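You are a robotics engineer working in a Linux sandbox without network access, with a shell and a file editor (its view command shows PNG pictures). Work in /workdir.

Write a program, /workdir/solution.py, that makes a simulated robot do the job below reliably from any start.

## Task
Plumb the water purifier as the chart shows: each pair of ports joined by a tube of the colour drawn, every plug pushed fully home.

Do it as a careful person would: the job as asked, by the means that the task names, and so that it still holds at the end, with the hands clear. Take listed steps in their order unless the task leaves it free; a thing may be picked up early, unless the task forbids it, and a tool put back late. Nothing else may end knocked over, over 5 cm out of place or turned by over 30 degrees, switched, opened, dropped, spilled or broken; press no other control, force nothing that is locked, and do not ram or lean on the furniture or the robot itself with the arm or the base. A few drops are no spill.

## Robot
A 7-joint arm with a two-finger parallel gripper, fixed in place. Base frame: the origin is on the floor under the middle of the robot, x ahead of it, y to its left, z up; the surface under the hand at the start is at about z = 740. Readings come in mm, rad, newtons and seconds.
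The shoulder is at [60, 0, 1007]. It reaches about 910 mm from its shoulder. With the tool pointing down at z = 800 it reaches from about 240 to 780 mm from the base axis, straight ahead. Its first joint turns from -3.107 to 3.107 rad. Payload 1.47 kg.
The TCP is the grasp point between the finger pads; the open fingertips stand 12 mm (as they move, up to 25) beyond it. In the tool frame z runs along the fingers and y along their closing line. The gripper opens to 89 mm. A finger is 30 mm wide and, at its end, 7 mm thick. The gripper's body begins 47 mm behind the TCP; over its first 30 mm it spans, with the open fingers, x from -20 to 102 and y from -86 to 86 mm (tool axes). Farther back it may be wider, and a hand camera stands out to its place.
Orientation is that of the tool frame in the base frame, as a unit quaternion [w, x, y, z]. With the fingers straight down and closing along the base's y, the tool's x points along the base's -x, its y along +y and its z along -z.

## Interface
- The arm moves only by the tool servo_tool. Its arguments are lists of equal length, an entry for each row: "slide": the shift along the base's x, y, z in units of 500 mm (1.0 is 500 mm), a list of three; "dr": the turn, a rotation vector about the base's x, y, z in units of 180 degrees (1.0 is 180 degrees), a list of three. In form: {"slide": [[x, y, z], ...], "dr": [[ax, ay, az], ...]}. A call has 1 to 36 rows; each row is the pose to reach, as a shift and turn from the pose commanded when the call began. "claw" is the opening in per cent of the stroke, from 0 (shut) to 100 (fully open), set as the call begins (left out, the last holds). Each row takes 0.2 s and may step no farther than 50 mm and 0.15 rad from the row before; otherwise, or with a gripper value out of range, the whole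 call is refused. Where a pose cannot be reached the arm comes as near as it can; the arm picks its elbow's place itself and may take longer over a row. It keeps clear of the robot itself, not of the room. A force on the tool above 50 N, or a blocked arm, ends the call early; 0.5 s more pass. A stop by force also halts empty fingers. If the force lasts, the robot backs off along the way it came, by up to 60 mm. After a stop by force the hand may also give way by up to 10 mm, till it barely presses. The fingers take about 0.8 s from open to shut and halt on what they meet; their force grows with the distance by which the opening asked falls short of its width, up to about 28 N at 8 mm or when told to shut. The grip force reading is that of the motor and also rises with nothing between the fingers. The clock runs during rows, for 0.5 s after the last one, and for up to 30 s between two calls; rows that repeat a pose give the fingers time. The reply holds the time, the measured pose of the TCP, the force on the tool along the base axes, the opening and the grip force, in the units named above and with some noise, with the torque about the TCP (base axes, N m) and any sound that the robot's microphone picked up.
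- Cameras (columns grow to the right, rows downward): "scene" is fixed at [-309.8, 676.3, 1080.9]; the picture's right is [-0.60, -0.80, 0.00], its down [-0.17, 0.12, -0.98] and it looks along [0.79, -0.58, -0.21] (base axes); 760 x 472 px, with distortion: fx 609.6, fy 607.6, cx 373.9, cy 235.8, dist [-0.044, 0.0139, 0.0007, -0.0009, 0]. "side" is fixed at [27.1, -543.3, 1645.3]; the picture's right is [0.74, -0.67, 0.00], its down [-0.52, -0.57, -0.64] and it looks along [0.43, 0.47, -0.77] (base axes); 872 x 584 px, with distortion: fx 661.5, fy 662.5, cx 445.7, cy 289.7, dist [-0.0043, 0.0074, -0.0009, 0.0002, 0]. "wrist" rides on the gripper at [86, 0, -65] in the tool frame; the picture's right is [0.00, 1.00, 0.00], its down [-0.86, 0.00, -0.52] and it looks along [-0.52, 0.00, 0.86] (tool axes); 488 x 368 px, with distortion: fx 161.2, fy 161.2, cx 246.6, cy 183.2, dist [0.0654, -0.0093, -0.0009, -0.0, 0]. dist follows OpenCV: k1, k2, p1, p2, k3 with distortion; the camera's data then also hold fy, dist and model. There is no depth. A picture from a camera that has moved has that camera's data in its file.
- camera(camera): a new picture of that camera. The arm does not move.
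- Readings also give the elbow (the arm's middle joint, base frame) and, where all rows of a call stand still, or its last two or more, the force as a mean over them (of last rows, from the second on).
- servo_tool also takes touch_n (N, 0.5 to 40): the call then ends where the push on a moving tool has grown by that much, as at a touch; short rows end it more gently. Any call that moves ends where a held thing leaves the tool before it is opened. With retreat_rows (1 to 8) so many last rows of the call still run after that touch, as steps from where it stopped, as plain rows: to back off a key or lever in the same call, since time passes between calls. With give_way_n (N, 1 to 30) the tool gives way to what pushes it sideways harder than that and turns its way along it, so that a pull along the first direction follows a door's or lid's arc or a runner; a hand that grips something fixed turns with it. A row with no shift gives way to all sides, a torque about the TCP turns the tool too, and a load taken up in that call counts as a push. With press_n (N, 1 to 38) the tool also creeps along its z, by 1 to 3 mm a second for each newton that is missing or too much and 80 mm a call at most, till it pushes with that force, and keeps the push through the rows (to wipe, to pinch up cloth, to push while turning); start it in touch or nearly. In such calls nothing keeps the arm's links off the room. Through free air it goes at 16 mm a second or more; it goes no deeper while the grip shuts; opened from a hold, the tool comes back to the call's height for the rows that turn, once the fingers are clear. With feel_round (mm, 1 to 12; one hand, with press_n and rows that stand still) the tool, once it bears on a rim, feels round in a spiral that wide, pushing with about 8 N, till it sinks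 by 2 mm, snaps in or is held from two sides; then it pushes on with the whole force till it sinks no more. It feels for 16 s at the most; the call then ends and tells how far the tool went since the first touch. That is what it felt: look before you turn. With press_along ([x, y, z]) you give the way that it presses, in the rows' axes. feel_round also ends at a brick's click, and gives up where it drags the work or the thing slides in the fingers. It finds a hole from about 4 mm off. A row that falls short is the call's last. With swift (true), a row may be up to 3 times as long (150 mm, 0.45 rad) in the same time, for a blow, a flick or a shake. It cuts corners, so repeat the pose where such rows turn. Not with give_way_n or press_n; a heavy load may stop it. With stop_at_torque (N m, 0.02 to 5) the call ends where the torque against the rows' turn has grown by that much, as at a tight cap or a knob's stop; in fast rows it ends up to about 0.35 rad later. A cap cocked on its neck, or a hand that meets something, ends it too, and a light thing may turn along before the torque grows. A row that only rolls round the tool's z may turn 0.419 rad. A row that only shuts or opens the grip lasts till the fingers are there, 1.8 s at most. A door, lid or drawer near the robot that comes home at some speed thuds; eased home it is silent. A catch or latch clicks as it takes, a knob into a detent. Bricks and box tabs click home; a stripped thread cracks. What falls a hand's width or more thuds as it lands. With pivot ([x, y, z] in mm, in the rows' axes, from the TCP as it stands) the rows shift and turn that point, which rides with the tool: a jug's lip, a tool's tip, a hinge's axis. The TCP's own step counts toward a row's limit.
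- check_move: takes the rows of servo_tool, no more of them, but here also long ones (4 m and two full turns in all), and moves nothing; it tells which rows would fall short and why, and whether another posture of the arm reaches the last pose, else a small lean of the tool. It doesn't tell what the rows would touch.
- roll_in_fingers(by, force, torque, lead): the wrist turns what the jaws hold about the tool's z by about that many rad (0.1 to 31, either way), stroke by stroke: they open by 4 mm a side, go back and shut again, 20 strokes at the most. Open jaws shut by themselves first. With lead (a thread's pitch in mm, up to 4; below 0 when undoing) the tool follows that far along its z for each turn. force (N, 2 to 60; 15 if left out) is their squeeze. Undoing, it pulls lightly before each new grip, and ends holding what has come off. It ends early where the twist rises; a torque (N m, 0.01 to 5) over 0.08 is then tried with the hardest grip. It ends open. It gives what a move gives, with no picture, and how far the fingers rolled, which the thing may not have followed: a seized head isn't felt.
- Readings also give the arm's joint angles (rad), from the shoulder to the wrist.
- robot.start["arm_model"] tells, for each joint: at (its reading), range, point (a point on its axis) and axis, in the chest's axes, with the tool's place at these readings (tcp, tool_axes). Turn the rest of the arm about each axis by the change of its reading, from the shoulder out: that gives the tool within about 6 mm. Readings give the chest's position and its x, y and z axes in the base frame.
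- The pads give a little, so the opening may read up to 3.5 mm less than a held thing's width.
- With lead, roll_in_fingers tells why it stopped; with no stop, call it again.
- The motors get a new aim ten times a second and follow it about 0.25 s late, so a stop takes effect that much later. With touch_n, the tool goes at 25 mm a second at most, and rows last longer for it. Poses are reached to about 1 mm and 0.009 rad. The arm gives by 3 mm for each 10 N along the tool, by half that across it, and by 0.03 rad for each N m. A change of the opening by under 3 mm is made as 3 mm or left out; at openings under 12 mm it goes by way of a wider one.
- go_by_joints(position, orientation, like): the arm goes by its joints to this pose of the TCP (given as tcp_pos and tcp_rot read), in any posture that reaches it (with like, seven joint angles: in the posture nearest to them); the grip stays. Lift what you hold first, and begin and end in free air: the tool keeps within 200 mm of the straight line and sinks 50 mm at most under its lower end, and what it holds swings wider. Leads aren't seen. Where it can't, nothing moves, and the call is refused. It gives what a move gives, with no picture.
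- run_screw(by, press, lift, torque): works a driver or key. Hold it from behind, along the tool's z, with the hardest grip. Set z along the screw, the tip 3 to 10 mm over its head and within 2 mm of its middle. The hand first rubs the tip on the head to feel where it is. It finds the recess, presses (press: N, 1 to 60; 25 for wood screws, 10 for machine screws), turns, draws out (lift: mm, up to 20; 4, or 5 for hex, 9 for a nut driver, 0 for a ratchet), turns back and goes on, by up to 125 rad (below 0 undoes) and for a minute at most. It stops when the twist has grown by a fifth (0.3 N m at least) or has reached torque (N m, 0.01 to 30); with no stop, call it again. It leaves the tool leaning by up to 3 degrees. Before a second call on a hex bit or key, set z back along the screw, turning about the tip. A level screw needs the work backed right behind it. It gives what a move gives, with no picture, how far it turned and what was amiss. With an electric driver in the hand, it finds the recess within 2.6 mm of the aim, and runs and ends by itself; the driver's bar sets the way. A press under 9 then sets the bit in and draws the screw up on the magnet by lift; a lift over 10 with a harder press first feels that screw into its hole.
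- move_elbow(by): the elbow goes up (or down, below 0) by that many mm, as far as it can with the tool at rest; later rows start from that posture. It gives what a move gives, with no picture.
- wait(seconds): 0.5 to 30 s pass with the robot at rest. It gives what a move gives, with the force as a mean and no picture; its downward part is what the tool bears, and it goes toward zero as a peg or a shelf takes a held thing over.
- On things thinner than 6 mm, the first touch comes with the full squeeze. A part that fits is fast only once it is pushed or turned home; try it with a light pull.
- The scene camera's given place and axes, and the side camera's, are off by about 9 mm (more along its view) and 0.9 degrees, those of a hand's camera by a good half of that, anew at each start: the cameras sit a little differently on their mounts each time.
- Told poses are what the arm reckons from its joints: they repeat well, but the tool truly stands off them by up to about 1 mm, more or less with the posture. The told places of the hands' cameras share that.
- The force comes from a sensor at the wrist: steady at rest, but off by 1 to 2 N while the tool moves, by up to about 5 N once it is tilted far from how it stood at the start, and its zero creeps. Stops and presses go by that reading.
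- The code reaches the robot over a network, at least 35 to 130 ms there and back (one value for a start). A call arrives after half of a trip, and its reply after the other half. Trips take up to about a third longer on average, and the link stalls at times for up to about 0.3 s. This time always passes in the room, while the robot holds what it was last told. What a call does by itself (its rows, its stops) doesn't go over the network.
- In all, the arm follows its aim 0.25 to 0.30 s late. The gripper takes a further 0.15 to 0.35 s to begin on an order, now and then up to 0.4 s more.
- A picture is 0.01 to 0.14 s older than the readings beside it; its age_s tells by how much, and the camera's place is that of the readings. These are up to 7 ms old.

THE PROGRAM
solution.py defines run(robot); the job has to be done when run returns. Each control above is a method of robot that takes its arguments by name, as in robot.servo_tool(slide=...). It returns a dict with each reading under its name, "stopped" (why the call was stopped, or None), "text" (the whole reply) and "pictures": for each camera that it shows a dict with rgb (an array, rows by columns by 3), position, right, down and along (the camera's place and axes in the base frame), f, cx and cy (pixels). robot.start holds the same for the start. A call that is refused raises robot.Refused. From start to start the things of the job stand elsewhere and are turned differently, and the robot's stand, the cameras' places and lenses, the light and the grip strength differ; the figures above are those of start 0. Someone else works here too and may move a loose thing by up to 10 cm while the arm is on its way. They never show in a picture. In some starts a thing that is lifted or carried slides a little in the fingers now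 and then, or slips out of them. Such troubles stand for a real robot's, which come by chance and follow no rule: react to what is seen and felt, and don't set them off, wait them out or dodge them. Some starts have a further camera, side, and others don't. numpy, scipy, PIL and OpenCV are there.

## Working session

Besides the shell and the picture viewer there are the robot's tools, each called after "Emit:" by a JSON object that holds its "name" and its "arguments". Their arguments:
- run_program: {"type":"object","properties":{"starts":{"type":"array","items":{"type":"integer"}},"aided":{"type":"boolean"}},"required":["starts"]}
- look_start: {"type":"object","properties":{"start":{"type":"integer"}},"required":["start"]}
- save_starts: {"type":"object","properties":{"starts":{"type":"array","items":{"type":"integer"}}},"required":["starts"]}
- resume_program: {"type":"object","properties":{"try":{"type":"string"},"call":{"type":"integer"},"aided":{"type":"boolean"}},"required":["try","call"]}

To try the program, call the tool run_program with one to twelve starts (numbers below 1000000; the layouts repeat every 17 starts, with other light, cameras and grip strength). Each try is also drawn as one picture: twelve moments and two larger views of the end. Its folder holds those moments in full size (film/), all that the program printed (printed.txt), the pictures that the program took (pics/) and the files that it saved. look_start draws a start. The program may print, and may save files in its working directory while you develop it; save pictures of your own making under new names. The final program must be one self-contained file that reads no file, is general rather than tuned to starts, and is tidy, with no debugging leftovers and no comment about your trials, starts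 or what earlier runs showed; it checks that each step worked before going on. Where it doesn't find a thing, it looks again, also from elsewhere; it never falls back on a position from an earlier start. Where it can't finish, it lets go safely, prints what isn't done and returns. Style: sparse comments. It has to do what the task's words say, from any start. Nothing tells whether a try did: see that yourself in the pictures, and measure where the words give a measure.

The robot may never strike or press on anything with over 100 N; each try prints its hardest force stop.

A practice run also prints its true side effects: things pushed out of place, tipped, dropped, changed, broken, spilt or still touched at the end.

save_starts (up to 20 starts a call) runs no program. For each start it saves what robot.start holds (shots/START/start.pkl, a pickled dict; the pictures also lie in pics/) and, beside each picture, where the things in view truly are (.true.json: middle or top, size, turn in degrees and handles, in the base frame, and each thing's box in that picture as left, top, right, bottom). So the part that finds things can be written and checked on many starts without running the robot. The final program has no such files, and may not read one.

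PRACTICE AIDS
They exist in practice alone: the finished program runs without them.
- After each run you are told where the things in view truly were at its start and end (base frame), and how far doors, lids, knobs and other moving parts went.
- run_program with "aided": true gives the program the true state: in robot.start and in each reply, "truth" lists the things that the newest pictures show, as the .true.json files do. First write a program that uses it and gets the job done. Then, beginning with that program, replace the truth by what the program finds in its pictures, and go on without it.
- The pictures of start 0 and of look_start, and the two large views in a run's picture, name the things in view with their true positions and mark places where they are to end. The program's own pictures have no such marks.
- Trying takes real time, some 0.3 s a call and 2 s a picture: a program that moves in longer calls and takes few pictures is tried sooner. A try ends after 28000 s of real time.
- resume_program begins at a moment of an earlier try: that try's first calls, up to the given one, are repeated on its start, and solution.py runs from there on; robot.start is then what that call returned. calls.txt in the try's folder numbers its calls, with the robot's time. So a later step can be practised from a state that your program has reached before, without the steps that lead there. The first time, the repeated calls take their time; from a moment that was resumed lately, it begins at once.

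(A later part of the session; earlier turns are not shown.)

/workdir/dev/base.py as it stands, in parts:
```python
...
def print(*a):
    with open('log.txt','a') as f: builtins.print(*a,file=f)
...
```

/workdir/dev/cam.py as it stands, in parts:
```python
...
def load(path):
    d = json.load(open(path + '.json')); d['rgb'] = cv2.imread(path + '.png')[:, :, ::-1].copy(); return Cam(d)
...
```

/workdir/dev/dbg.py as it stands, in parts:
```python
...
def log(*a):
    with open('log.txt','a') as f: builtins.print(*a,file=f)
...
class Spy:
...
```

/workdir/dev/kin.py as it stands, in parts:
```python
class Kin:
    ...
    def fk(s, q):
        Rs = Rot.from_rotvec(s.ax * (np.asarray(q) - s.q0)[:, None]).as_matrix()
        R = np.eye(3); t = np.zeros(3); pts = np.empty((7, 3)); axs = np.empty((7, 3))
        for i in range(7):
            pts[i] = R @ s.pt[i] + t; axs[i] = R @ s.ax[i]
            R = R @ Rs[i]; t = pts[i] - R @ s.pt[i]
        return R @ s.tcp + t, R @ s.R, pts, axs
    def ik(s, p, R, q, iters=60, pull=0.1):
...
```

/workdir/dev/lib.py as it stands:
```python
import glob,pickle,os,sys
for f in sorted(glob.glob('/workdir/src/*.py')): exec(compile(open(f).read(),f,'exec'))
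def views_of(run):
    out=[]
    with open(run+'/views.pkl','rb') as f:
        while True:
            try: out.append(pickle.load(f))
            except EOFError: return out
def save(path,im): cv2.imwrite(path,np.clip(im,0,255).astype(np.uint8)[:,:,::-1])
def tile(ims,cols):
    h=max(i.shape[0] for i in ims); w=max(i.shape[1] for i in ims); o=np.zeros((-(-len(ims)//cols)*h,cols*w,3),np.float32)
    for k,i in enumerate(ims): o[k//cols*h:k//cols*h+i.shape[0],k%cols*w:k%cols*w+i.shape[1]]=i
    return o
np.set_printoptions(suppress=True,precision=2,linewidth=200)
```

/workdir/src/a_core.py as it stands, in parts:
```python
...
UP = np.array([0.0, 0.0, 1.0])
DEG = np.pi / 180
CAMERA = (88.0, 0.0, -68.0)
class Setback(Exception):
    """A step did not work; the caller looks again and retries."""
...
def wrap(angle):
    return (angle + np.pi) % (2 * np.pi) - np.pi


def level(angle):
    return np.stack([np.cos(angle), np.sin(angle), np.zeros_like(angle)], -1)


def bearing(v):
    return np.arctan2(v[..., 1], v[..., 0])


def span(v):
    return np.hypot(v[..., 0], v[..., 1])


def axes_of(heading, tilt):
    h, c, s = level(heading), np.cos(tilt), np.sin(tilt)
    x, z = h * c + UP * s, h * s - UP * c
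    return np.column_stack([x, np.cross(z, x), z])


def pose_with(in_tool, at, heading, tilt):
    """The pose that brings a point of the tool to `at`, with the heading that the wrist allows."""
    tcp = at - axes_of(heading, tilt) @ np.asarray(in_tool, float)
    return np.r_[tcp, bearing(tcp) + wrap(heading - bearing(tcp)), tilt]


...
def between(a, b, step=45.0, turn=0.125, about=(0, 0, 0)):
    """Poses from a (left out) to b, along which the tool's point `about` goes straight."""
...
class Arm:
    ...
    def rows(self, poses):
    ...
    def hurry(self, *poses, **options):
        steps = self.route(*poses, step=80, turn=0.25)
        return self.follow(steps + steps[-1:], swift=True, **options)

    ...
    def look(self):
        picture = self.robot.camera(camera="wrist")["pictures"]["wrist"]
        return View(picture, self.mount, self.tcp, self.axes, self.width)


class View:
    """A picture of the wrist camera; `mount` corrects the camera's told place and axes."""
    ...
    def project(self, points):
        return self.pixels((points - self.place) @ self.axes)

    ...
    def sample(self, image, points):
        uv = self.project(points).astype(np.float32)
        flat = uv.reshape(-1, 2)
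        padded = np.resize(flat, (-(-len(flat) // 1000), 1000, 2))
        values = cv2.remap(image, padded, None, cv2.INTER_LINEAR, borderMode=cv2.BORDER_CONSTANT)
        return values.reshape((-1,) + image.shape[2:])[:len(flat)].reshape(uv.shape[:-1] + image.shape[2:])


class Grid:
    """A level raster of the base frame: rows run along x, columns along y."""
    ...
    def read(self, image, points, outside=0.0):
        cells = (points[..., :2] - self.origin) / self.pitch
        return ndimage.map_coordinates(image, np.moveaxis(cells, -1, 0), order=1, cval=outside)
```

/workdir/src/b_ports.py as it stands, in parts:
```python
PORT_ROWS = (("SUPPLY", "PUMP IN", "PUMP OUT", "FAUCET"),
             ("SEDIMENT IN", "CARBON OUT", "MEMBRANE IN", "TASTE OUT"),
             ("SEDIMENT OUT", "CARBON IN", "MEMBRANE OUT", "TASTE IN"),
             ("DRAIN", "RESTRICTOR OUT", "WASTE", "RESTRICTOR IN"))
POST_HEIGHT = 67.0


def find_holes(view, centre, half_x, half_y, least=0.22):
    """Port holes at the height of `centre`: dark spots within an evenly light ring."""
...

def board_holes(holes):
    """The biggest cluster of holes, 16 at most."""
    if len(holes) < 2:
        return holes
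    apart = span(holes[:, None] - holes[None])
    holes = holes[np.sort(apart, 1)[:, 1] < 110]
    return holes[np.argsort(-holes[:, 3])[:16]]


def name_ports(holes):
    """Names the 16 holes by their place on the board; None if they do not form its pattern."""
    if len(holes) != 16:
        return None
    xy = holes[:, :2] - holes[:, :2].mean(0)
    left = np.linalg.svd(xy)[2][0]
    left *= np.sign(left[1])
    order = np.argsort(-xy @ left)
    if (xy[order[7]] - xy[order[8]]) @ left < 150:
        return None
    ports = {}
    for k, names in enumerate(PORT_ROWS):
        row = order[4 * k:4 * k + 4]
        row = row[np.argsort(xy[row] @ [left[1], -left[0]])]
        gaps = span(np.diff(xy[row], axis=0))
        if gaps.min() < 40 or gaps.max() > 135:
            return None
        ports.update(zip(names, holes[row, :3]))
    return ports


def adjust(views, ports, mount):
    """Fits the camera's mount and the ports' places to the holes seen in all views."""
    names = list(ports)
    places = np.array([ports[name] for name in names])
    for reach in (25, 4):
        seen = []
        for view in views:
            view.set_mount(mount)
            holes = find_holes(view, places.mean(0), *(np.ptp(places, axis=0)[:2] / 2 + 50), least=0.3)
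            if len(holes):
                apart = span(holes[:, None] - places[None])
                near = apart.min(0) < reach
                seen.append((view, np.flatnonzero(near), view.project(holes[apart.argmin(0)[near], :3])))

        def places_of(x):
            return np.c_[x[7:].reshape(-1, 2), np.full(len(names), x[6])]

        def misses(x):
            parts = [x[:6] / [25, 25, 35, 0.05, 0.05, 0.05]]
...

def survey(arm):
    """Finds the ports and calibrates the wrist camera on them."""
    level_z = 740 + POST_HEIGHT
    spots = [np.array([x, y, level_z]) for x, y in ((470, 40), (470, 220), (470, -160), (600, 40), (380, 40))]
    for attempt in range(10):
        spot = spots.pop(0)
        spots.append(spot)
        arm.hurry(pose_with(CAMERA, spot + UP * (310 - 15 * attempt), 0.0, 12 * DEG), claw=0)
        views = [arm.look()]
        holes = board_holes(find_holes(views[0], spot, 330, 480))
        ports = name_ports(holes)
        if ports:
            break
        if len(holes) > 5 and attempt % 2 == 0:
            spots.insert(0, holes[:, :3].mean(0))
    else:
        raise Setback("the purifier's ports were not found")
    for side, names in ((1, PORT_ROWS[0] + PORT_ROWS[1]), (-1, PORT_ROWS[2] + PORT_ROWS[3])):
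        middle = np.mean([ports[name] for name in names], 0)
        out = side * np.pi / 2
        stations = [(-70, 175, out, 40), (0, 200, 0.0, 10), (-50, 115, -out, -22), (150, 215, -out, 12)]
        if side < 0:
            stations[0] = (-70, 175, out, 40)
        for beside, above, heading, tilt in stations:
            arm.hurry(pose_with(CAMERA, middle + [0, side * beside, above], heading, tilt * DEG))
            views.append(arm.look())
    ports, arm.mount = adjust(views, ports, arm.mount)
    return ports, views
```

```bash
cd /workdir
sed -i 's/apart = span(holes\[:, None\] - places\[None\])/apart = span(holes[:, None, :3] - places[None])/' src/b_ports.py
cat >> dev/lib.py <<'E'
def view_of(r,mount=np.zeros(6)): return View(r['pic'],mount,np.array(r['tcp']),Rotation.from_quat(np.roll(r['rot'],-1)).as_matrix(),r['w'])
E
cat > tmp/t.py <<'E'
exec(open('dev/lib.py').read())
L=views_of('runs/015_start26'); ims=[]
for l in L[:2]:
    v=view_of(l); h=board_holes(find_holes(v,np.array([480,0,807.]),330,480)); print(h[np.argsort(h[:,1])])
    im=v.rgb*(0.6+0.4*v.clear[...,None])+[40,0,0]*(1-v.clear[...,None]); im=cv2.resize(im,None,fx=1.6,fy=1.6,interpolation=cv2.INTER_CUBIC)
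    for p in v.project(h[:,:3]): cv2.circle(im,tuple((p*1.6).astype(int)),8,(255,0,0),1)
    ims.append(im)
save('tmp/a.png',tile(ims,2))
E
python3 tmp/t.py
```

```text
[[ 457.48 -225.15  807.      0.6 ]
 [ 537.43 -221.73  807.      0.63]
 [ 591.09 -193.46  807.      0.63]
 [ 454.8  -154.9   807.      0.63]
 [ 522.15 -152.2   807.      0.64]
 [ 589.41 -149.34  807.      0.64]
 [ 445.42   80.19  807.      0.61]
 [ 512.83   82.98  807.      0.65]
 [ 580.26   85.52  807.      0.66]
 [ 430.37  145.64  807.      0.53]
 [ 493.85  148.04  807.      0.66]
 [ 594.04  151.76  807.      0.66]]
[[ 459.35 -227.12  807.      0.57]
 [ 539.07 -223.7   807.      0.63]
 [ 592.61 -195.5   807.      0.66]
 [ 456.46 -156.78  807.      0.63]
 [ 523.66 -154.14  807.      0.64]
 [ 590.89 -151.34  807.      0.65]
 [ 658.06 -148.54  807.      0.57]
 [ 446.73   78.27  807.      0.39]
 [ 514.33   80.88  807.      0.63]
 [ 581.59   83.37  807.      0.68]
 [ 648.8    86.02  807.      0.6 ]
 [ 431.65  143.54  807.      0.34]
 [ 495.25  145.86  807.      0.6 ]
 [ 595.34  149.62  807.      0.66]
 [ 658.7   151.89  807.      0.49]]
```

View /workdir/tmp/a.png

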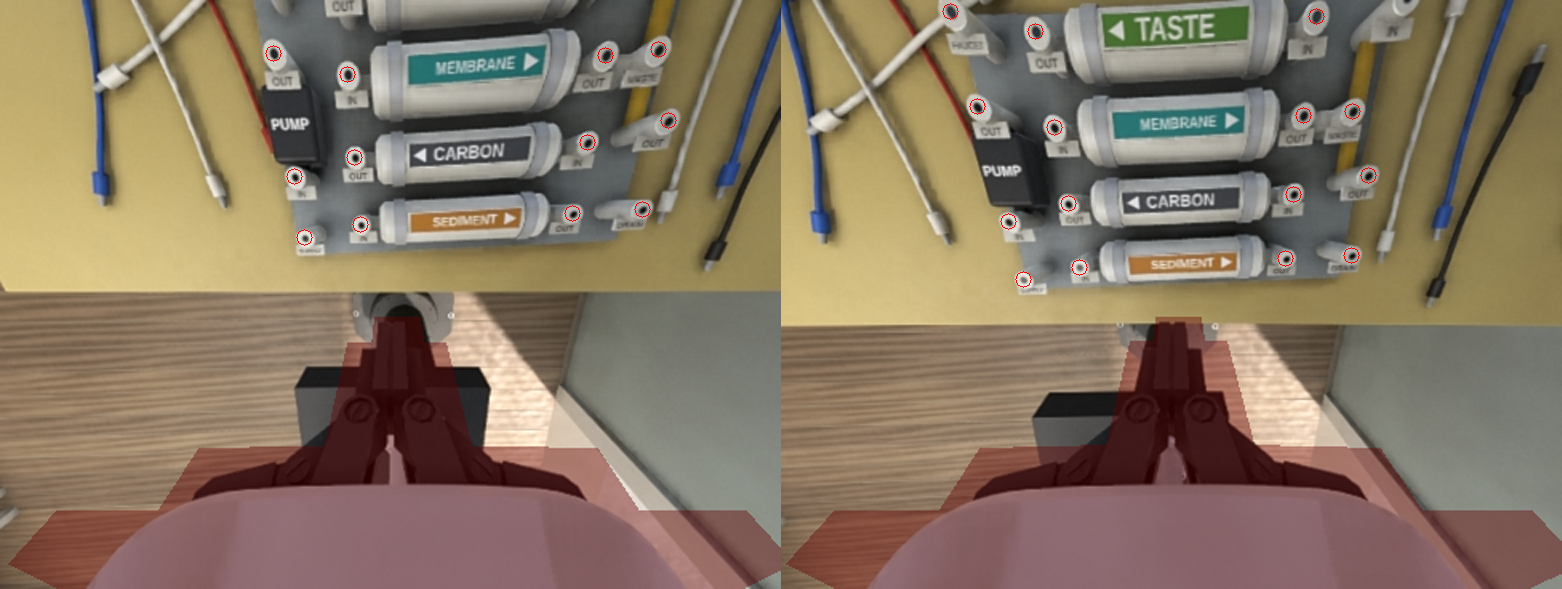

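```bash
cd /workdir && python3 - <<'E'
s=open('src/b_ports.py').read()
a=s.index('def board_holes'); b=s.index('def name_ports')
s=s[:a]+'''def board_holes(holes):
    """The 16 clearest holes that stand in a group, each taken once."""
    kept = np.zeros((0, 4))
    for hole in holes[np.argsort(-holes[:, 3])]:
        if not (span(kept - hole) < 28).any():
            kept = np.vstack([kept, hole])
    return kept[(span(kept[:, None] - kept[None]) < 110).sum(1) > 1][:16]


'''+s[b:]
a=s.index('def survey')
s=s[:a]+'''def survey(arm):
    """Finds the ports and calibrates the wrist camera on them."""
    spots = [np.array([x, y, TABLE_ABOUT + POST_HEIGHT]) for x, y in ((490, 30), (490, 220), (490, -180), (600, 30))]
    holes, views = np.zeros((0, 4)), []
    for attempt in range(8):
        spot = spots[attempt % 4]
        if len(holes) > 5:
            spot = holes[:, :3].mean(0) + 45 * level(2.4 * attempt)
        arm.hurry(pose_with(CAMERA, spot + UP * 310, 0.0, 24 * DEG), claw=0)
        views.append(arm.look())
        holes = board_holes(np.vstack([holes, find_holes(views[-1], spot, 330, 480, least=0.28)]))
        ports = name_ports(holes)
        if ports:
            break
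    else:
        raise Setback("the purifier's ports were not found")
    for side, names in ((1, PORT_ROWS[0] + PORT_ROWS[1]), (-1, PORT_ROWS[2] + PORT_ROWS[3])):
        middle = np.mean([ports[name] for name in names], 0)
        for beside, above, heading, tilt in ((-70, 185, 80, 38), (0, 200, 0, 10), (-50, 125, -80, -20), (150, 225, -90, 12)):
            arm.hurry(pose_with(CAMERA, middle + [0, side * beside, above], side * heading * DEG, tilt * DEG))
            views.append(arm.look())
    ports, arm.mount = adjust(views, ports, arm.mount)
    return ports, views


'''
s=s.replace('POST_HEIGHT = 67.0','POST_HEIGHT = 67.0\nTABLE_ABOUT = 740.0')
open('src/b_ports.py','w').write(s)
E
cat > dev/e4.py <<'E'
def run(robot):
    robot=Spy(robot); arm=Arm(robot)
    ports,views=survey(arm)
    log(arm.mount, ports)
    pickle.dump((ports,arm.mount),open('ports.pkl','wb'))
    t=arm.pose+[0,0,0,0,0]; t[0]=1100
    o=robot.check_move(**arm.rows([t])[1]); log(o)
    t=arm.pose+[0,0,0,2.0,0]
    o=robot.check_move(**arm.rows(between(arm.pose,t))[1]); log(o['text'])
    t=arm.pose+[0,0,10,0,0]
    o=robot.check_move(**arm.rows(between(arm.pose,t))[1]); log(o['text'])
    c=np.mean(list(ports.values()),0)
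    arm.hurry(pose_with(CAMERA,c+[20,0,290],0.,62*DEG)); arm.look()
E
cat src/a_core.py src/b_ports.py dev/dbg.py dev/e4.py > solution.py; python3 -c "exec(open('solution.py').read())"
```

```text
(no output)
```

Emit:
{"name": "run_program", "arguments": {"starts": [18,20,26,29,31,32], "aided": true}}

```text
start 18: the program ran to its end; ended at 29 s after 26 calls; force stops 0; side effects: none; picture: runs/016_start18/film.png
truly, at the start (base frame, mm): red tube middle [472.0, 391.0, 748.0]; red tube plug middle [358.0, 342.0, 752.0], turned -65.0 degrees; red tube plug middle [579.0, 454.0, 747.0], turned -58.0 degrees; white tube middle [415.0, -153.0, 745.0]; white tube plug middle [290.0, -151.0, 747.0], turned -91.0 degrees; white tube plug middle [539.0, -155.0, 747.0], turned -91.0 degrees; white tube middle [413.0, 379.0, 745.0]; white tube plug middle [290.0, 394.0, 747.0], turned -95.0 degrees; white tube plug middle [535.0, 355.0, 747.0], turned -103.0 degrees; white tube middle [375.0, 477.0, 745.0]; white tube plug middle [251.0, 479.0, 747.0], turned -91.0 degrees; white tube plug middle [500.0, 475.0, 747.0], turned -91.0 degrees; blue tube middle [539.0, -270.0, 752.0]; blue tube plug middle [429.0, -327.0, 747.0], turned 177.0 degrees; blue tube plug middle [647.0, -208.0, 747.0], turned 49.0 degrees; blue tube middle [497.0, 537.0, 745.0]
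truly, at the end (base frame, mm): red tube middle [472.0, 391.0, 748.0]; red tube plug middle [358.0, 342.0, 752.0], turned -65.0 degrees; red tube plug middle [579.0, 454.0, 747.0], turned -58.0 degrees; white tube middle [415.0, -153.0, 745.0]; white tube plug middle [290.0, -151.0, 747.0], turned -91.0 degrees; white tube plug middle [539.0, -155.0, 747.0], turned -91.0 degrees; white tube middle [413.0, 379.0, 745.0]; white tube plug middle [290.0, 394.0, 747.0], turned -95.0 degrees; white tube plug middle [535.0, 355.0, 747.0], turned -103.0 degrees; white tube middle [375.0, 477.0, 745.0]; white tube plug middle [251.0, 479.0, 747.0], turned -91.0 degrees; white tube plug middle [500.0, 475.0, 747.0], turned -91.0 degrees; blue tube middle [539.0, -270.0, 752.0]; blue tube plug middle [429.0, -327.0, 747.0], turned 177.0 degrees; blue tube plug middle [647.0, -208.0, 747.0], turned 49.0 degrees; blue tube middle [497.0, 537.0, 745.0]

start 20: the program ran to its end; ended at 29 s after 26 calls; force stops 0; side effects: none; picture: runs/016_start20/film.png
truly, at the start (base frame, mm): red tube middle [481.0, 220.0, 745.0]; red tube plug middle [357.0, 228.0, 747.0], turned -94.0 degrees; red tube plug middle [605.0, 211.0, 747.0], turned -94.0 degrees; white tube middle [544.0, -325.0, 745.0]; white tube plug middle [420.0, -336.0, 747.0], turned -85.0 degrees; white tube plug middle [668.0, -314.0, 747.0], turned -85.0 degrees; white tube middle [562.0, 229.0, 745.0]; white tube plug middle [438.0, 242.0, 747.0], turned -96.0 degrees; white tube plug middle [686.0, 216.0, 747.0], turned -96.0 degrees; white tube middle [485.0, 365.0, 747.0]; white tube plug middle [370.0, 319.0, 747.0], turned -68.0 degrees; white tube plug middle [598.0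, 419.0, 747.0], turned -58.0 degrees; blue tube middle [618.0, -358.0, 745.0]; blue tube plug middle [494.0, -358.0, 747.0], turned -90.0 degrees; blue tube plug middle [743.0, -358.0, 747.0], turned -90.0 degrees; blue tube middle [592.0, 397.0, 745.0]
truly, at the end (base frame, mm): red tube middle [481.0, 220.0, 745.0]; red tube plug middle [357.0, 228.0, 747.0], turned -94.0 degrees; red tube plug middle [605.0, 211.0, 747.0], turned -94.0 degrees; white tube middle [544.0, -325.0, 745.0]; white tube plug middle [420.0, -336.0, 747.0], turned -85.0 degrees; white tube plug middle [668.0, -314.0, 747.0], turned -85.0 degrees; white tube middle [562.0, 229.0, 745.0]; white tube plug middle [438.0, 242.0, 747.0], turned -96.0 degrees; white tube plug middle [686.0, 216.0, 747.0], turned -96.0 degrees; white tube middle [485.0, 365.0, 747.0]; white tube plug middle [370.0, 319.0, 747.0], turned -68.0 degrees; white tube plug middle [598.0, 419.0, 747.0], turned -58.0 degrees; blue tube middle [618.0, -358.0, 745.0]; blue tube plug middle [494.0, -358.0, 747.0], turned -90.0 degrees; blue tube plug middle [743.0, -358.0, 747.0], turned -90.0 degrees; blue tube middle [592.0, 397.0, 745.0]

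start 26: the program ran to its end; ended at 29 s after 24 calls; force stops 0; side effects: none; picture: runs/016_start26/film.png
truly, at the start (base frame, mm): red tube middle [653.0, 230.0, 745.0]; red tube plug middle [536.0, 190.0, 747.0], turned -72.0 degrees; red tube plug middle [768.0, 278.0, 747.0], turned -67.0 degrees; white tube middle [585.0, -316.0, 745.0]; white tube plug middle [460.0, -316.0, 747.0], turned -90.0 degrees; white tube plug middle [709.0, -317.0, 747.0], turned -90.0 degrees; white tube middle [604.0, 295.0, 749.0]; white tube plug middle [482.0, 271.0, 747.0], turned 101.0 degrees; white tube plug middle [725.0, 326.0, 747.0], turned 102.0 degrees; white tube middle [658.0, 253.0, 748.0]; white tube plug middle [595.0, 361.0, 747.0], turned -153.0 degrees; white tube plug middle [717.0, 143.0, 749.0], turned -156.0 degrees; blue tube middle [613.0, -371.0, 745.0]; blue tube plug middle [488.0, -376.0, 747.0], turned -87.0 degrees; blue tube plug middle [737.0, -365.0, 747.0], turned -87.0 degrees; blue tube middle [600.0, 377.0, 745.0]
truly, at the end (base frame, mm): red tube middle [653.0, 230.0, 745.0]; red tube plug middle [536.0, 190.0, 747.0], turned -72.0 degrees; red tube plug middle [768.0, 278.0, 747.0], turned -67.0 degrees; white tube middle [585.0, -316.0, 745.0]; white tube plug middle [460.0, -316.0, 747.0], turned -90.0 degrees; white tube plug middle [709.0, -317.0, 747.0], turned -90.0 degrees; white tube middle [604.0, 295.0, 749.0]; white tube plug middle [482.0, 271.0, 747.0], turned 101.0 degrees; white tube plug middle [725.0, 326.0, 747.0], turned 102.0 degrees; white tube middle [658.0, 253.0, 748.0]; white tube plug middle [595.0, 361.0, 747.0], turned -153.0 degrees; white tube plug middle [717.0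, 143.0, 749.0], turned -156.0 degrees; blue tube middle [613.0, -371.0, 745.0]; blue tube plug middle [488.0, -376.0, 747.0], turned -87.0 degrees; blue tube plug middle [737.0, -365.0, 747.0], turned -87.0 degrees; blue tube middle [600.0, 377.0, 745.0]

start 29: the program ran to its end; ended at 28 s after 24 calls; force stops 0; side effects: none; picture: runs/016_start29/film.png
truly, at the start (base frame, mm): red tube middle [535.0, 345.0, 745.0]; red tube plug middle [411.0, 346.0, 747.0], turned -90.0 degrees; red tube plug middle [660.0, 345.0, 747.0], turned -90.0 degrees; white tube middle [555.0, -323.0, 748.0]; white tube plug middle [565.0, -199.0, 747.0], turned -97.0 degrees; white tube plug middle [537.0, -446.0, 747.0], turned 163.0 degrees; white tube middle [578.0, 415.0, 745.0]; white tube plug middle [454.0, 401.0, 747.0], turned -83.0 degrees; white tube plug middle [702.0, 429.0, 747.0], turned -84.0 degrees; white tube middle [508.0, 426.0, 745.0]; white tube plug middle [384.0, 411.0, 747.0], turned -83.0 degrees; white tube plug middle [631.0, 441.0, 747.0], turned -83.0 degrees; blue tube middle [636.0, -313.0, 751.0]; blue tube plug middle [619.0, -436.0, 747.0], turned -9.0 degrees; blue tube plug middle [653.0, -190.0, 747.0], turned -7.0 degrees; blue tube middle [531.0, 554.0, 745.0]
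truly, at the end (base frame, mm): red tube middle [535.0, 345.0, 745.0]; red tube plug middle [411.0, 346.0, 747.0], turned -90.0 degrees; red tube plug middle [660.0, 345.0, 747.0], turned -90.0 degrees; white tube middle [555.0, -323.0, 748.0]; white tube plug middle [565.0, -199.0, 747.0], turned -97.0 degrees; white tube plug middle [537.0, -446.0, 747.0], turned 163.0 degrees; white tube middle [578.0, 415.0, 745.0]; white tube plug middle [454.0, 401.0, 747.0], turned -83.0 degrees; white tube plug middle [702.0, 429.0, 747.0], turned -84.0 degrees; white tube middle [508.0, 426.0, 745.0]; white tube plug middle [384.0, 411.0, 747.0], turned -83.0 degrees; white tube plug middle [631.0, 441.0, 747.0], turned -83.0 degrees; blue tube middle [636.0, -313.0, 751.0]; blue tube plug middle [619.0, -436.0, 747.0], turned -9.0 degrees; blue tube plug middle [653.0, -190.0, 747.0], turned -7.0 degrees; blue tube middle [531.0, 554.0, 745.0]

start 31: the program ran to its end; ended at 27 s after 24 calls; force stops 0; side effects: none; picture: runs/016_start31/film.png
truly, at the start (base frame, mm): red tube middle [649.0, 310.0, 745.0]; red tube plug middle [525.0, 304.0, 747.0], turned -85.0 degrees; red tube plug middle [774.0, 307.0, 747.0], turned -94.0 degrees; white tube middle [504.0, -234.0, 745.0]; white tube plug middle [379.0, -234.0, 747.0], turned -90.0 degrees; white tube plug middle [628.0, -234.0, 747.0], turned -90.0 degrees; white tube middle [544.0, 337.0, 745.0]; white tube plug middle [420.0, 328.0, 747.0], turned -84.0 degrees; white tube plug middle [669.0, 338.0, 747.0], turned -91.0 degrees; white tube middle [653.0, 407.0, 747.0]; white tube plug middle [529.0, 398.0, 747.0], turned -85.0 degrees; white tube plug middle [777.0, 416.0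, 747.0], turned -86.0 degrees; blue tube middle [609.0, -261.0, 745.0]; blue tube plug middle [486.0, -280.0, 747.0], turned -81.0 degrees; blue tube plug middle [732.0, -241.0, 747.0], turned -81.0 degrees; blue tube middle [580.0, 405.0, 745.0]
truly, at the end (base frame, mm): red tube middle [649.0, 310.0, 745.0]; red tube plug middle [525.0, 304.0, 747.0], turned -85.0 degrees; red tube plug middle [774.0, 307.0, 747.0], turned -94.0 degrees; white tube middle [504.0, -234.0, 745.0]; white tube plug middle [379.0, -234.0, 747.0], turned -90.0 degrees; white tube plug middle [628.0, -234.0, 747.0], turned -90.0 degrees; white tube middle [544.0, 337.0, 745.0]; white tube plug middle [420.0, 328.0, 747.0], turned -84.0 degrees; white tube plug middle [669.0, 338.0, 747.0], turned -91.0 degrees; white tube middle [653.0, 407.0, 747.0]; white tube plug middle [529.0, 398.0, 747.0], turned -85.0 degrees; white tube plug middle [777.0, 416.0, 747.0], turned -86.0 degrees; blue tube middle [609.0, -261.0, 745.0]; blue tube plug middle [486.0, -280.0, 747.0], turned -81.0 degrees; blue tube plug middle [732.0, -241.0, 747.0], turned -81.0 degrees; blue tube middle [580.0, 405.0, 745.0]

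start 32: the program ran to its end; ended at 30 s after 24 calls; force stops 0; side effects: none; picture: runs/016_start32/film.png
truly, at the start (base frame, mm): red tube middle [525.0, 320.0, 745.0]; red tube plug middle [401.0, 330.0, 747.0], turned -95.0 degrees; red tube plug middle [649.0, 309.0, 747.0], turned -95.0 degrees; white tube middle [469.0, -226.0, 745.0]; white tube plug middle [345.0, -222.0, 747.0], turned -92.0 degrees; white tube plug middle [594.0, -230.0, 747.0], turned -92.0 degrees; white tube middle [455.0, 347.0, 745.0]; white tube plug middle [331.0, 353.0, 747.0], turned -93.0 degrees; white tube plug middle [580.0, 341.0, 747.0], turned -93.0 degrees; white tube middle [598.0, 371.0, 745.0]; white tube plug middle [475.0, 386.0, 747.0], turned -97.0 degrees; white tube plug middle [722.0, 356.0, 747.0], turned -97.0 degrees; blue tube middle [641.0, -287.0, 745.0]; blue tube plug middle [518.0, -265.0, 747.0], turned -100.0 degrees; blue tube plug middle [763.0, -308.0, 747.0], turned -100.0 degrees; blue tube middle [529.0, 472.0, 745.0]
truly, at the end (base frame, mm): red tube middle [525.0, 320.0, 745.0]; red tube plug middle [401.0, 330.0, 747.0], turned -95.0 degrees; red tube plug middle [649.0, 309.0, 747.0], turned -95.0 degrees; white tube middle [469.0, -226.0, 745.0]; white tube plug middle [345.0, -222.0, 747.0], turned -92.0 degrees; white tube plug middle [594.0, -230.0, 747.0], turned -92.0 degrees; white tube middle [455.0, 347.0, 745.0]; white tube plug middle [331.0, 353.0, 747.0], turned -93.0 degrees; white tube plug middle [580.0, 341.0, 747.0], turned -93.0 degrees; white tube middle [598.0, 371.0, 745.0]; white tube plug middle [475.0, 386.0, 747.0], turned -97.0 degrees; white tube plug middle [722.0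, 356.0, 747.0], turned -97.0 degrees; blue tube middle [641.0, -287.0, 745.0]; blue tube plug middle [518.0, -265.0, 747.0], turned -100.0 degrees; blue tube plug middle [763.0, -308.0, 747.0], turned -100.0 degrees; blue tube middle [529.0, 472.0, 745.0]
```

```bash
cd /workdir; for r in runs/016*; do echo $r $(stat -c %y $r/solution.py $r/log.txt | cut -c12-19) $(grep -A0 -m1 '^\[' $r/log.txt | cut -c1-90); done; tail -12 runs/016_start26/log.txt | cut -c1-900
```

```text
runs/016_start18 20:06:15 20:07:10 [ 4.75559100e+00 3.99200161e-01 -2.16518840e+00 -3.57906194e-03
runs/016_start20 20:06:34 20:07:29 [-4.22999731e+00 2.73339522e+00 2.29890105e+00 1.84409921e-03
runs/016_start26 20:06:10 20:07:04 [ 1.79549865e+00 2.92057471e+00 -9.64070147e+00 2.55174126e-03
runs/016_start29 20:06:14 20:07:07 [-2.55929153e+00 4.17514833e-01 -2.40188887e+00 3.41371637e-03
runs/016_start31 20:06:15 20:07:06 [ 6.19143398e-01 2.62258174e+00 3.61985956e+00 2.83849634e-03
runs/016_start32 20:06:37 20:07:31 [-1.47435706 -2.51754754 -1.98712239 -0.00361323 -0.00385851 -0.00827154] {'SUPPLY': array
18 survey servo 4  t 22.8 [563.4, -403.9, 947.4] F [-0.4, -0.7, 0.1] w 0.0 q [1.98, -1.11, -1.92, 0.79, -0.81, 1.75, -1.97]
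19 survey pic
[ 1.79549865e+00  2.92057471e+00 -9.64070147e+00  2.55174126e-03
  2.87208816e-03  2.11078201e-03] {'SUPPLY': array([429.9007858 , 146.83448819, 806.39615941]), 'PUMP IN': array([495.86929229, 149.3792705 , 806.39615941]), 'PUMP OUT': array([599.68427788, 153.292101  , 806.39615941]), 'FAUCET': array([665.54721486, 155.88485405, 806.39615941]), 'SEDIMENT IN': array([445.5031073 ,  79.32313753, 806.39615941]), 'CARBON OUT': array([515.50233487,  82.10057163, 806.39615941]), 'MEMBRANE IN': array([585.38796478,  84.9097446 , 806.39615941]), 'TASTE OUT': array([655.11478699,  87.92271709, 806.39615941]), 'SEDIMENT OUT': array([ 455.65270922, -164.49885882,  806.39615941]), 'CARBON IN': array([ 525.46246854, -161.73268796,  806.39615941]), 'MEMBRANE OUT': array([ 595.27665524, -159.0150891 ,  806.39615941]), 'TASTE IN': array([ 665.11153334, -156.27545514,  806.39615941]), 'DRAIN': array([ 458.36417291, -237.45384824,  806.39615941]), 'RESTRICTOR OUT': arr
20  check would fall short: row 1 (row 1: the arm is stretched; short by 517.0 mm and 0.0 rad; no clear posture reaches the last pose from here)
{'stopped': None, 'text': 'would fall short: row 1 (row 1: the arm is stretched; short by 517.0 mm and 0.0 rad; no clear posture reaches the last pose from here)', 'would fall short': 'row 1 (row 1: the arm is stretched; short by 517.0 mm and 0.0 rad; no clear posture reaches the last pose from here)', 'truth': [{'name': 'red tube', 'centre': [653.0, 230.0, 745.0], 'corners': [[751.0, 271.0, 747.0], [553.0, 196.0, 747.0], [553.0, 196.0, 747.0], [751.0, 271.0, 747.0]], 'top_z': 747.0}, {'name': 'red tube plug', 'centre': [536.0, 190.0, 747.0], 'size': [14.0, 14.0, 41.0], 'yaw': -72.0, 'tilt': 90, 'foot_top_z': [737.0, 757.0]}, {'name': 'red tube plug', 'centre': [768.0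, 278.0, 747.0], 'size': [14.0, 14.0, 41.0], 'yaw': -67.0, 'tilt': 91, 'foot_top_z': [737.0, 757.0]}, {'name': 'white tube', 'centre': [585.0, -316.0, 745.0], 'corners': [[691.0, -317.0, 747.0], [479.0, -316.0, 747.0], [479.
21  check would fall short: row 5, 6, 7, 8, 9, 10, 11, 12, 13, 14, 15, 16 (row 5: the arm is stretched; short by 2.0 mm and 0.07 rad; another posture of the arm reaches the last pose)
would fall short: row 5, 6, 7, 8, 9, 10, 11, 12, 13, 14, 15, 16 (row 5: the arm is stretched; short by 2.0 mm and 0.07 rad; another posture of the arm reaches the last pose)
22  check every row is in reach
every row is in reach
23  servo 9  t 28.9 [595.4, -38.2, 986.7] F [0.0, 0.2, 0.1] w 0.0 q [1.46, -0.1, -1.57, 2.65, -0.09, -0.58, -0.06]
24  pic
```

```bash
cd /workdir
cat > tmp/t.py <<'E'
exec(open('dev/lib.py').read())
ims=[]
for r in sorted(glob.glob('runs/016_*')):
    L=views_of(r)
    ims+=[L[0]['pic']['rgb'][:250],L[-6]['pic']['rgb'][:250],L[-2]['pic']['rgb'][:250],L[-1]['pic']['rgb'][:250]]
save('tmp/a.png',tile(ims,4))
E
python3 tmp/t.py
```

```text
(no output)
```

View /workdir/tmp/a.png

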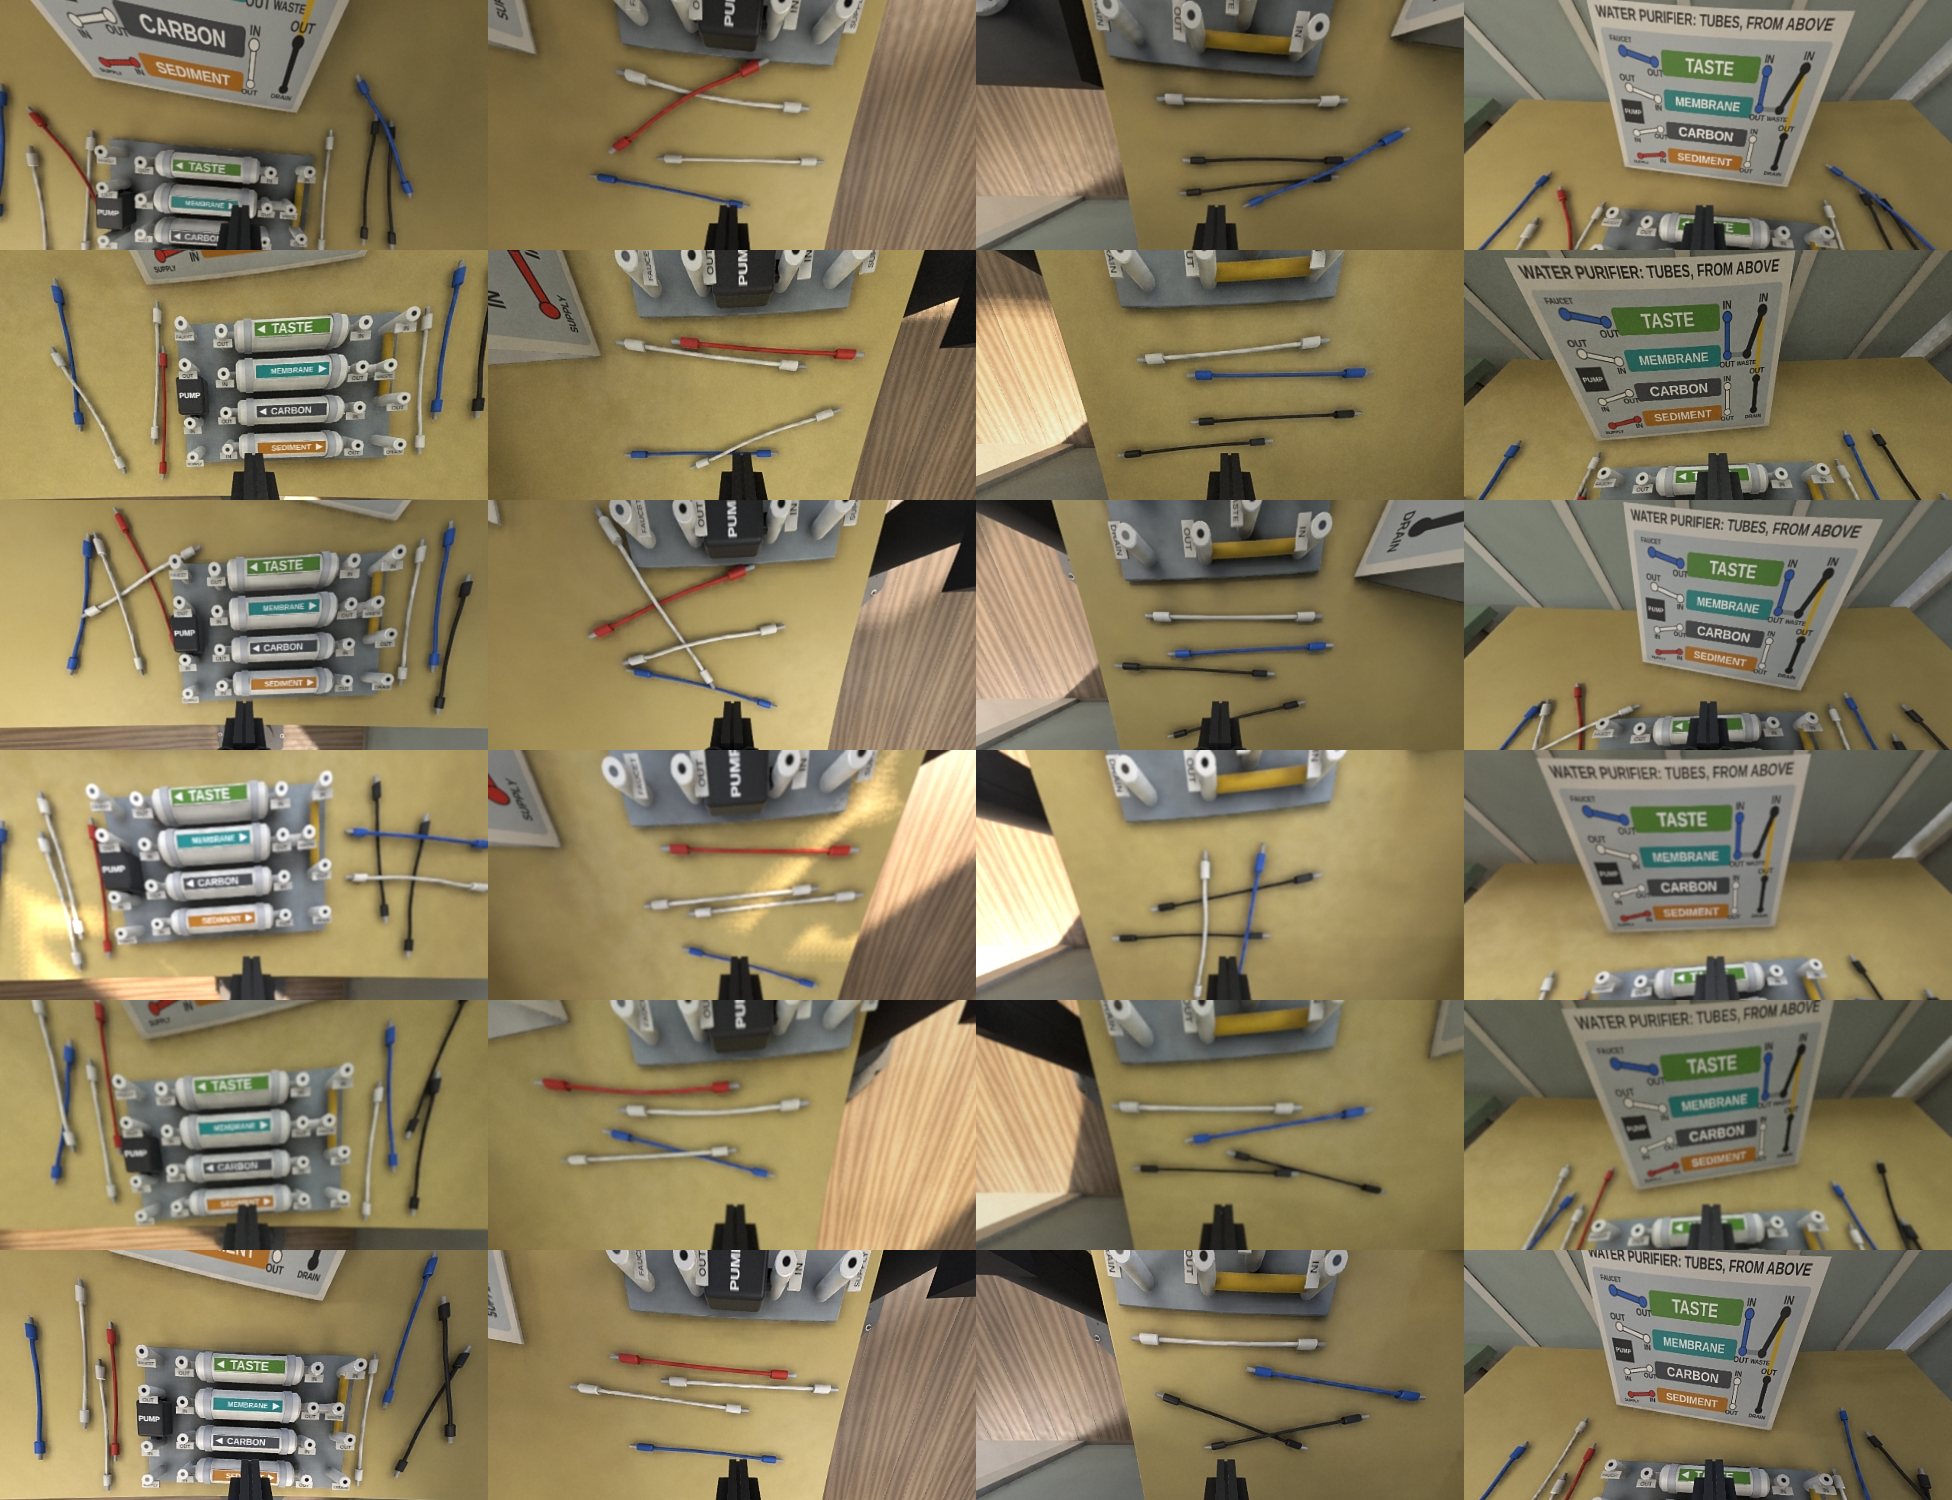

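```bash
cd /workdir && cat > tmp/t.py <<'E'
exec(open('dev/lib.py').read()); Rot=Rotation
exec(open('dev/kin.py').read())
import re
k=Kin(pickle.load(open('shots/9/start.pkl','rb')))
Q=[np.array(eval(m)) for m in re.findall(r' q (\[[^]]*\])',open('runs/016_start26/log.txt').read())]
def pose5(q,h0):
    p,R=k.fk(q)[:2]; h=bearing(R[:,1])+np.pi/2; h=h0+wrap(h-h0); z=R[:,2]; return np.r_[p,h,np.arctan2(z@level(h),-z[2])]
for q0,q1 in zip(Q,Q[1:]):
    a=pose5(q0,0); b=pose5(q1,0); q=q0.copy()
    for p in between(a,b,10,0.03): q,e=k.ik(p[:3],axes_of(*p[3:]),q,iters=2,pull=0)
    print(b[:3].round(),(b[3:]/DEG).round(),'real',q1,'minnorm',q, k.fk(q1)[2][3].round())
E
python3 tmp/t.py
```

```text
[ 437.   29. 1017.] [ 0. 24.] real [ 0.34 -0.67 -0.22  2.61 -0.27  0.79  0.29] minnorm [ 0.33 -0.67 -0.21  2.61 -0.26  0.79  0.28] [ -70.  -58. 1268.]
[546.  19. 886.] [79. 38.] real [ 1.66 -0.76 -1.75  2.19 -0.11  0.77 -1.47] minnorm [ 1.66 -0.76 -1.75  2.19 -0.12  0.77 -1.47] [ 130. -203. 1213.]
[472. 119. 926.] [-0. 10.] real [ 0.79 -0.22 -0.48  2.42 -0.22  0.76  0.46] minnorm [ 0.84 -0.22 -0.53  2.42 -0.24  0.77  0.48] [  64.  -30. 1303.]
[533. 172. 902.] [-80. -20.] real [ 0.75  0.2  -0.56  2.05  0.56  0.98  1.27] minnorm [ 0.71  0.2  -0.52  2.04  0.55  0.99  1.28] [ 153.   49. 1285.]
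[549. 338. 946.] [-91.  12.] real [ 1.02  0.61 -0.51  1.32  0.11  1.39  2.13] minnorm [ 1.04  0.62 -0.54  1.31  0.13  1.4   2.12] [ 189.  162. 1221.]
[558. -88. 883.] [-80.  38.] real [ 0.93  0.32 -0.93  2.17 -0.6   0.77  1.87] minnorm [ 0.89  0.31 -0.89  2.17 -0.62  0.78  1.88] [ 167.   73. 1275.]
[ 486. -185.  922.] [-1. 10.] real [ 1.05 -0.47 -1.4   2.27 -0.54  0.86 -0.02] minnorm [ 1.06 -0.49 -1.4   2.27 -0.56  0.87 -0.  ] [  43. -134. 1272.]
[ 543. -240.  898.] [ 80. -20.] real [ 1.76 -0.67 -1.86  1.88 -1.05  1.29 -1.11] minnorm [ 1.76 -0.67 -1.86  1.88 -1.05  1.29 -1.11] [ 146. -181. 1227.]
[ 563. -405.  948.] [90. 12.] real [ 1.98 -1.11 -1.92  0.79 -0.81  1.75 -1.97] minnorm [ 1.99 -1.11 -1.94  0.79 -0.8   1.75 -1.97] [ 213. -229. 1121.]
[594. -39. 985.] [-0. 62.] real [ 1.46 -0.1  -1.57  2.65 -0.09 -0.58 -0.06] minnorm [ 1.46 -0.09 -1.57  2.65 -0.1  -0.58 -0.05] [ 109.  -35. 1299.]
```

```bash
cd /workdir
cat > tmp/t.py <<'E'
exec(open('dev/lib.py').read())
for r in sorted(glob.glob('runs/016_*')):
    L=views_of(r); ports,mount=pickle.load(open(r+'/ports.pkl','rb')); P=np.array(list(ports.values()))
    ring=(P[:,None]+7.2*level(np.arange(12)*np.pi/6)[None]).reshape(-1,3)
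    for i in (-10,-8,-6,-2):
        v=view_of(L[i],mount); ok=v.sample(v.clear,ring)>0.9; white=np.median(v.sample(v.rgb,ring)[ok],0)
        c=P.mean(0); g=Grid(np.r_[c[:2],740],130,400,10); pts=g.points[np.abs(g.points[...,1]-c[1])>240]; ok=v.sample(v.clear,pts)>0.9
        table=np.median(v.sample(v.rgb,pts)[ok],0)
        out={}
        if i in(-6,-2):
          for t in L[i]['truth']:
            if 'plug' in t['name']:
                p=np.array(t['centre'])
                if v.sample(v.clear,p[None])[0]>0.9: out.setdefault(t['name'][:3],v.sample(v.rgb,p[None])[0]/table)
        print(r[-2:],i,'white',white.round(),'table',table.round(),table/white,out)
E
python3 tmp/t.py | sed 's/array//g; s/, dtype=float32//g'
```

```text
18 -10 white [182. 178. 167.] table [133. 116.  73.] [0.73 0.65 0.43] {}
18 -8 white [182. 179. 169.] table [167. 147.  94.] [0.91 0.82 0.55] {}
18 -6 white [185. 182. 172.] table [159. 140.  88.] [0.86 0.77 0.51] {'red': ([0.88, 0.36, 0.49]), 'whi': ([1.23, 1.36, 2.03])}
18 -2 white [167. 164. 155.] table [125. 109.  68.] [0.75 0.67 0.44] {'whi': ([1.17, 1.32, 1.97]), 'blu': ([0.4 , 0.67, 1.92])}
20 -10 white [214. 212. 200.] table [160. 144.  88.] [0.75 0.68 0.44] {}
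20 -8 white [217. 215. 201.] table [180. 161.  99.] [0.83 0.75 0.49] {}
20 -6 white [195. 195. 184.] table [167. 149.  92.] [0.86 0.77 0.5 ] {'red': ([1.03, 0.44, 0.58]), 'whi': ([1.26, 1.38, 2.05])}
20 -2 white [190. 188. 174.] table [143. 127.  77.] [0.75 0.68 0.44] {'whi': ([1.21, 1.35, 2.04]), 'blu': ([0.27, 0.56, 1.7 ])}
26 -10 white [194. 194. 188.] table [141. 128.  86.] [0.73 0.66 0.46] {}
26 -8 white [192. 191. 186.] table [178. 159. 105.] [0.92 0.83 0.57] {}
26 -6 white [178. 176. 170.] table [175. 156. 100.] [0.98 0.89 0.59] {'red': ([0.81, 0.36, 0.5 ]), 'whi': ([1.23, 1.34, 2.  ])}
26 -2 white [174. 173. 166.] table [131. 116.  76.] [0.75 0.67 0.46] {'whi': ([1.33, 1.5 , 2.26]), 'blu': ([0.38, 0.68, 1.94])}
29 -10 white [237. 236. 235.] table [185. 167. 112.] [0.78 0.71 0.48] {}
29 -8 white [222. 221. 220.] table [193. 173. 115.] [0.87 0.78 0.52] {}
29 -6 white [216. 217. 217.] table [175. 157. 106.] [0.81 0.72 0.49] {'red': ([1.  , 0.35, 0.44]), 'whi': ([1.21, 1.32, 1.91])}
29 -2 white [235. 234. 232.] table [174. 157. 105.] [0.74 0.67 0.45] {'whi': ([1.3 , 1.44, 2.13]), 'blu': ([0.34, 0.62, 1.73])}
31 -10 white [198. 198. 188.] table [152. 139.  88.] [0.77 0.7  0.47] {}
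31 -8 white [198. 198. 189.] table [166. 150.  96.] [0.84 0.76 0.51] {}
31 -6 white [195. 197. 190.] table [165. 149.  97.] [0.85 0.76 0.51] {'red': ([0.88, 0.31, 0.4 ]), 'whi': ([1.16, 1.26, 1.82])}
31 -2 white [184. 185. 175.] table [141. 130.  82.] [0.77 0.7  0.47] {'whi': ([1.18, 1.29, 1.9 ]), 'blu': ([0.27, 0.55, 1.69])}
32 -10 white [219. 217. 216.] table [151. 133.  90.] [0.69 0.62 0.42] {}
32 -8 white [196. 193. 190.] table [167. 148.  98.] [0.85 0.77 0.51] {}
32 -6 white [207. 204. 200.] table [177. 158. 104.] [0.85 0.77 0.52] {'red': ([1.09, 0.45, 0.62]), 'whi': ([1.33, 1.46, 2.17])}
32 -2 white [180. 179. 176.] table [138. 121.  81.] [0.76 0.68 0.46] {'whi': ([1.56, 1.73, 2.52]), 'blu': ([0.29, 0.61, 1.8 ])}
```

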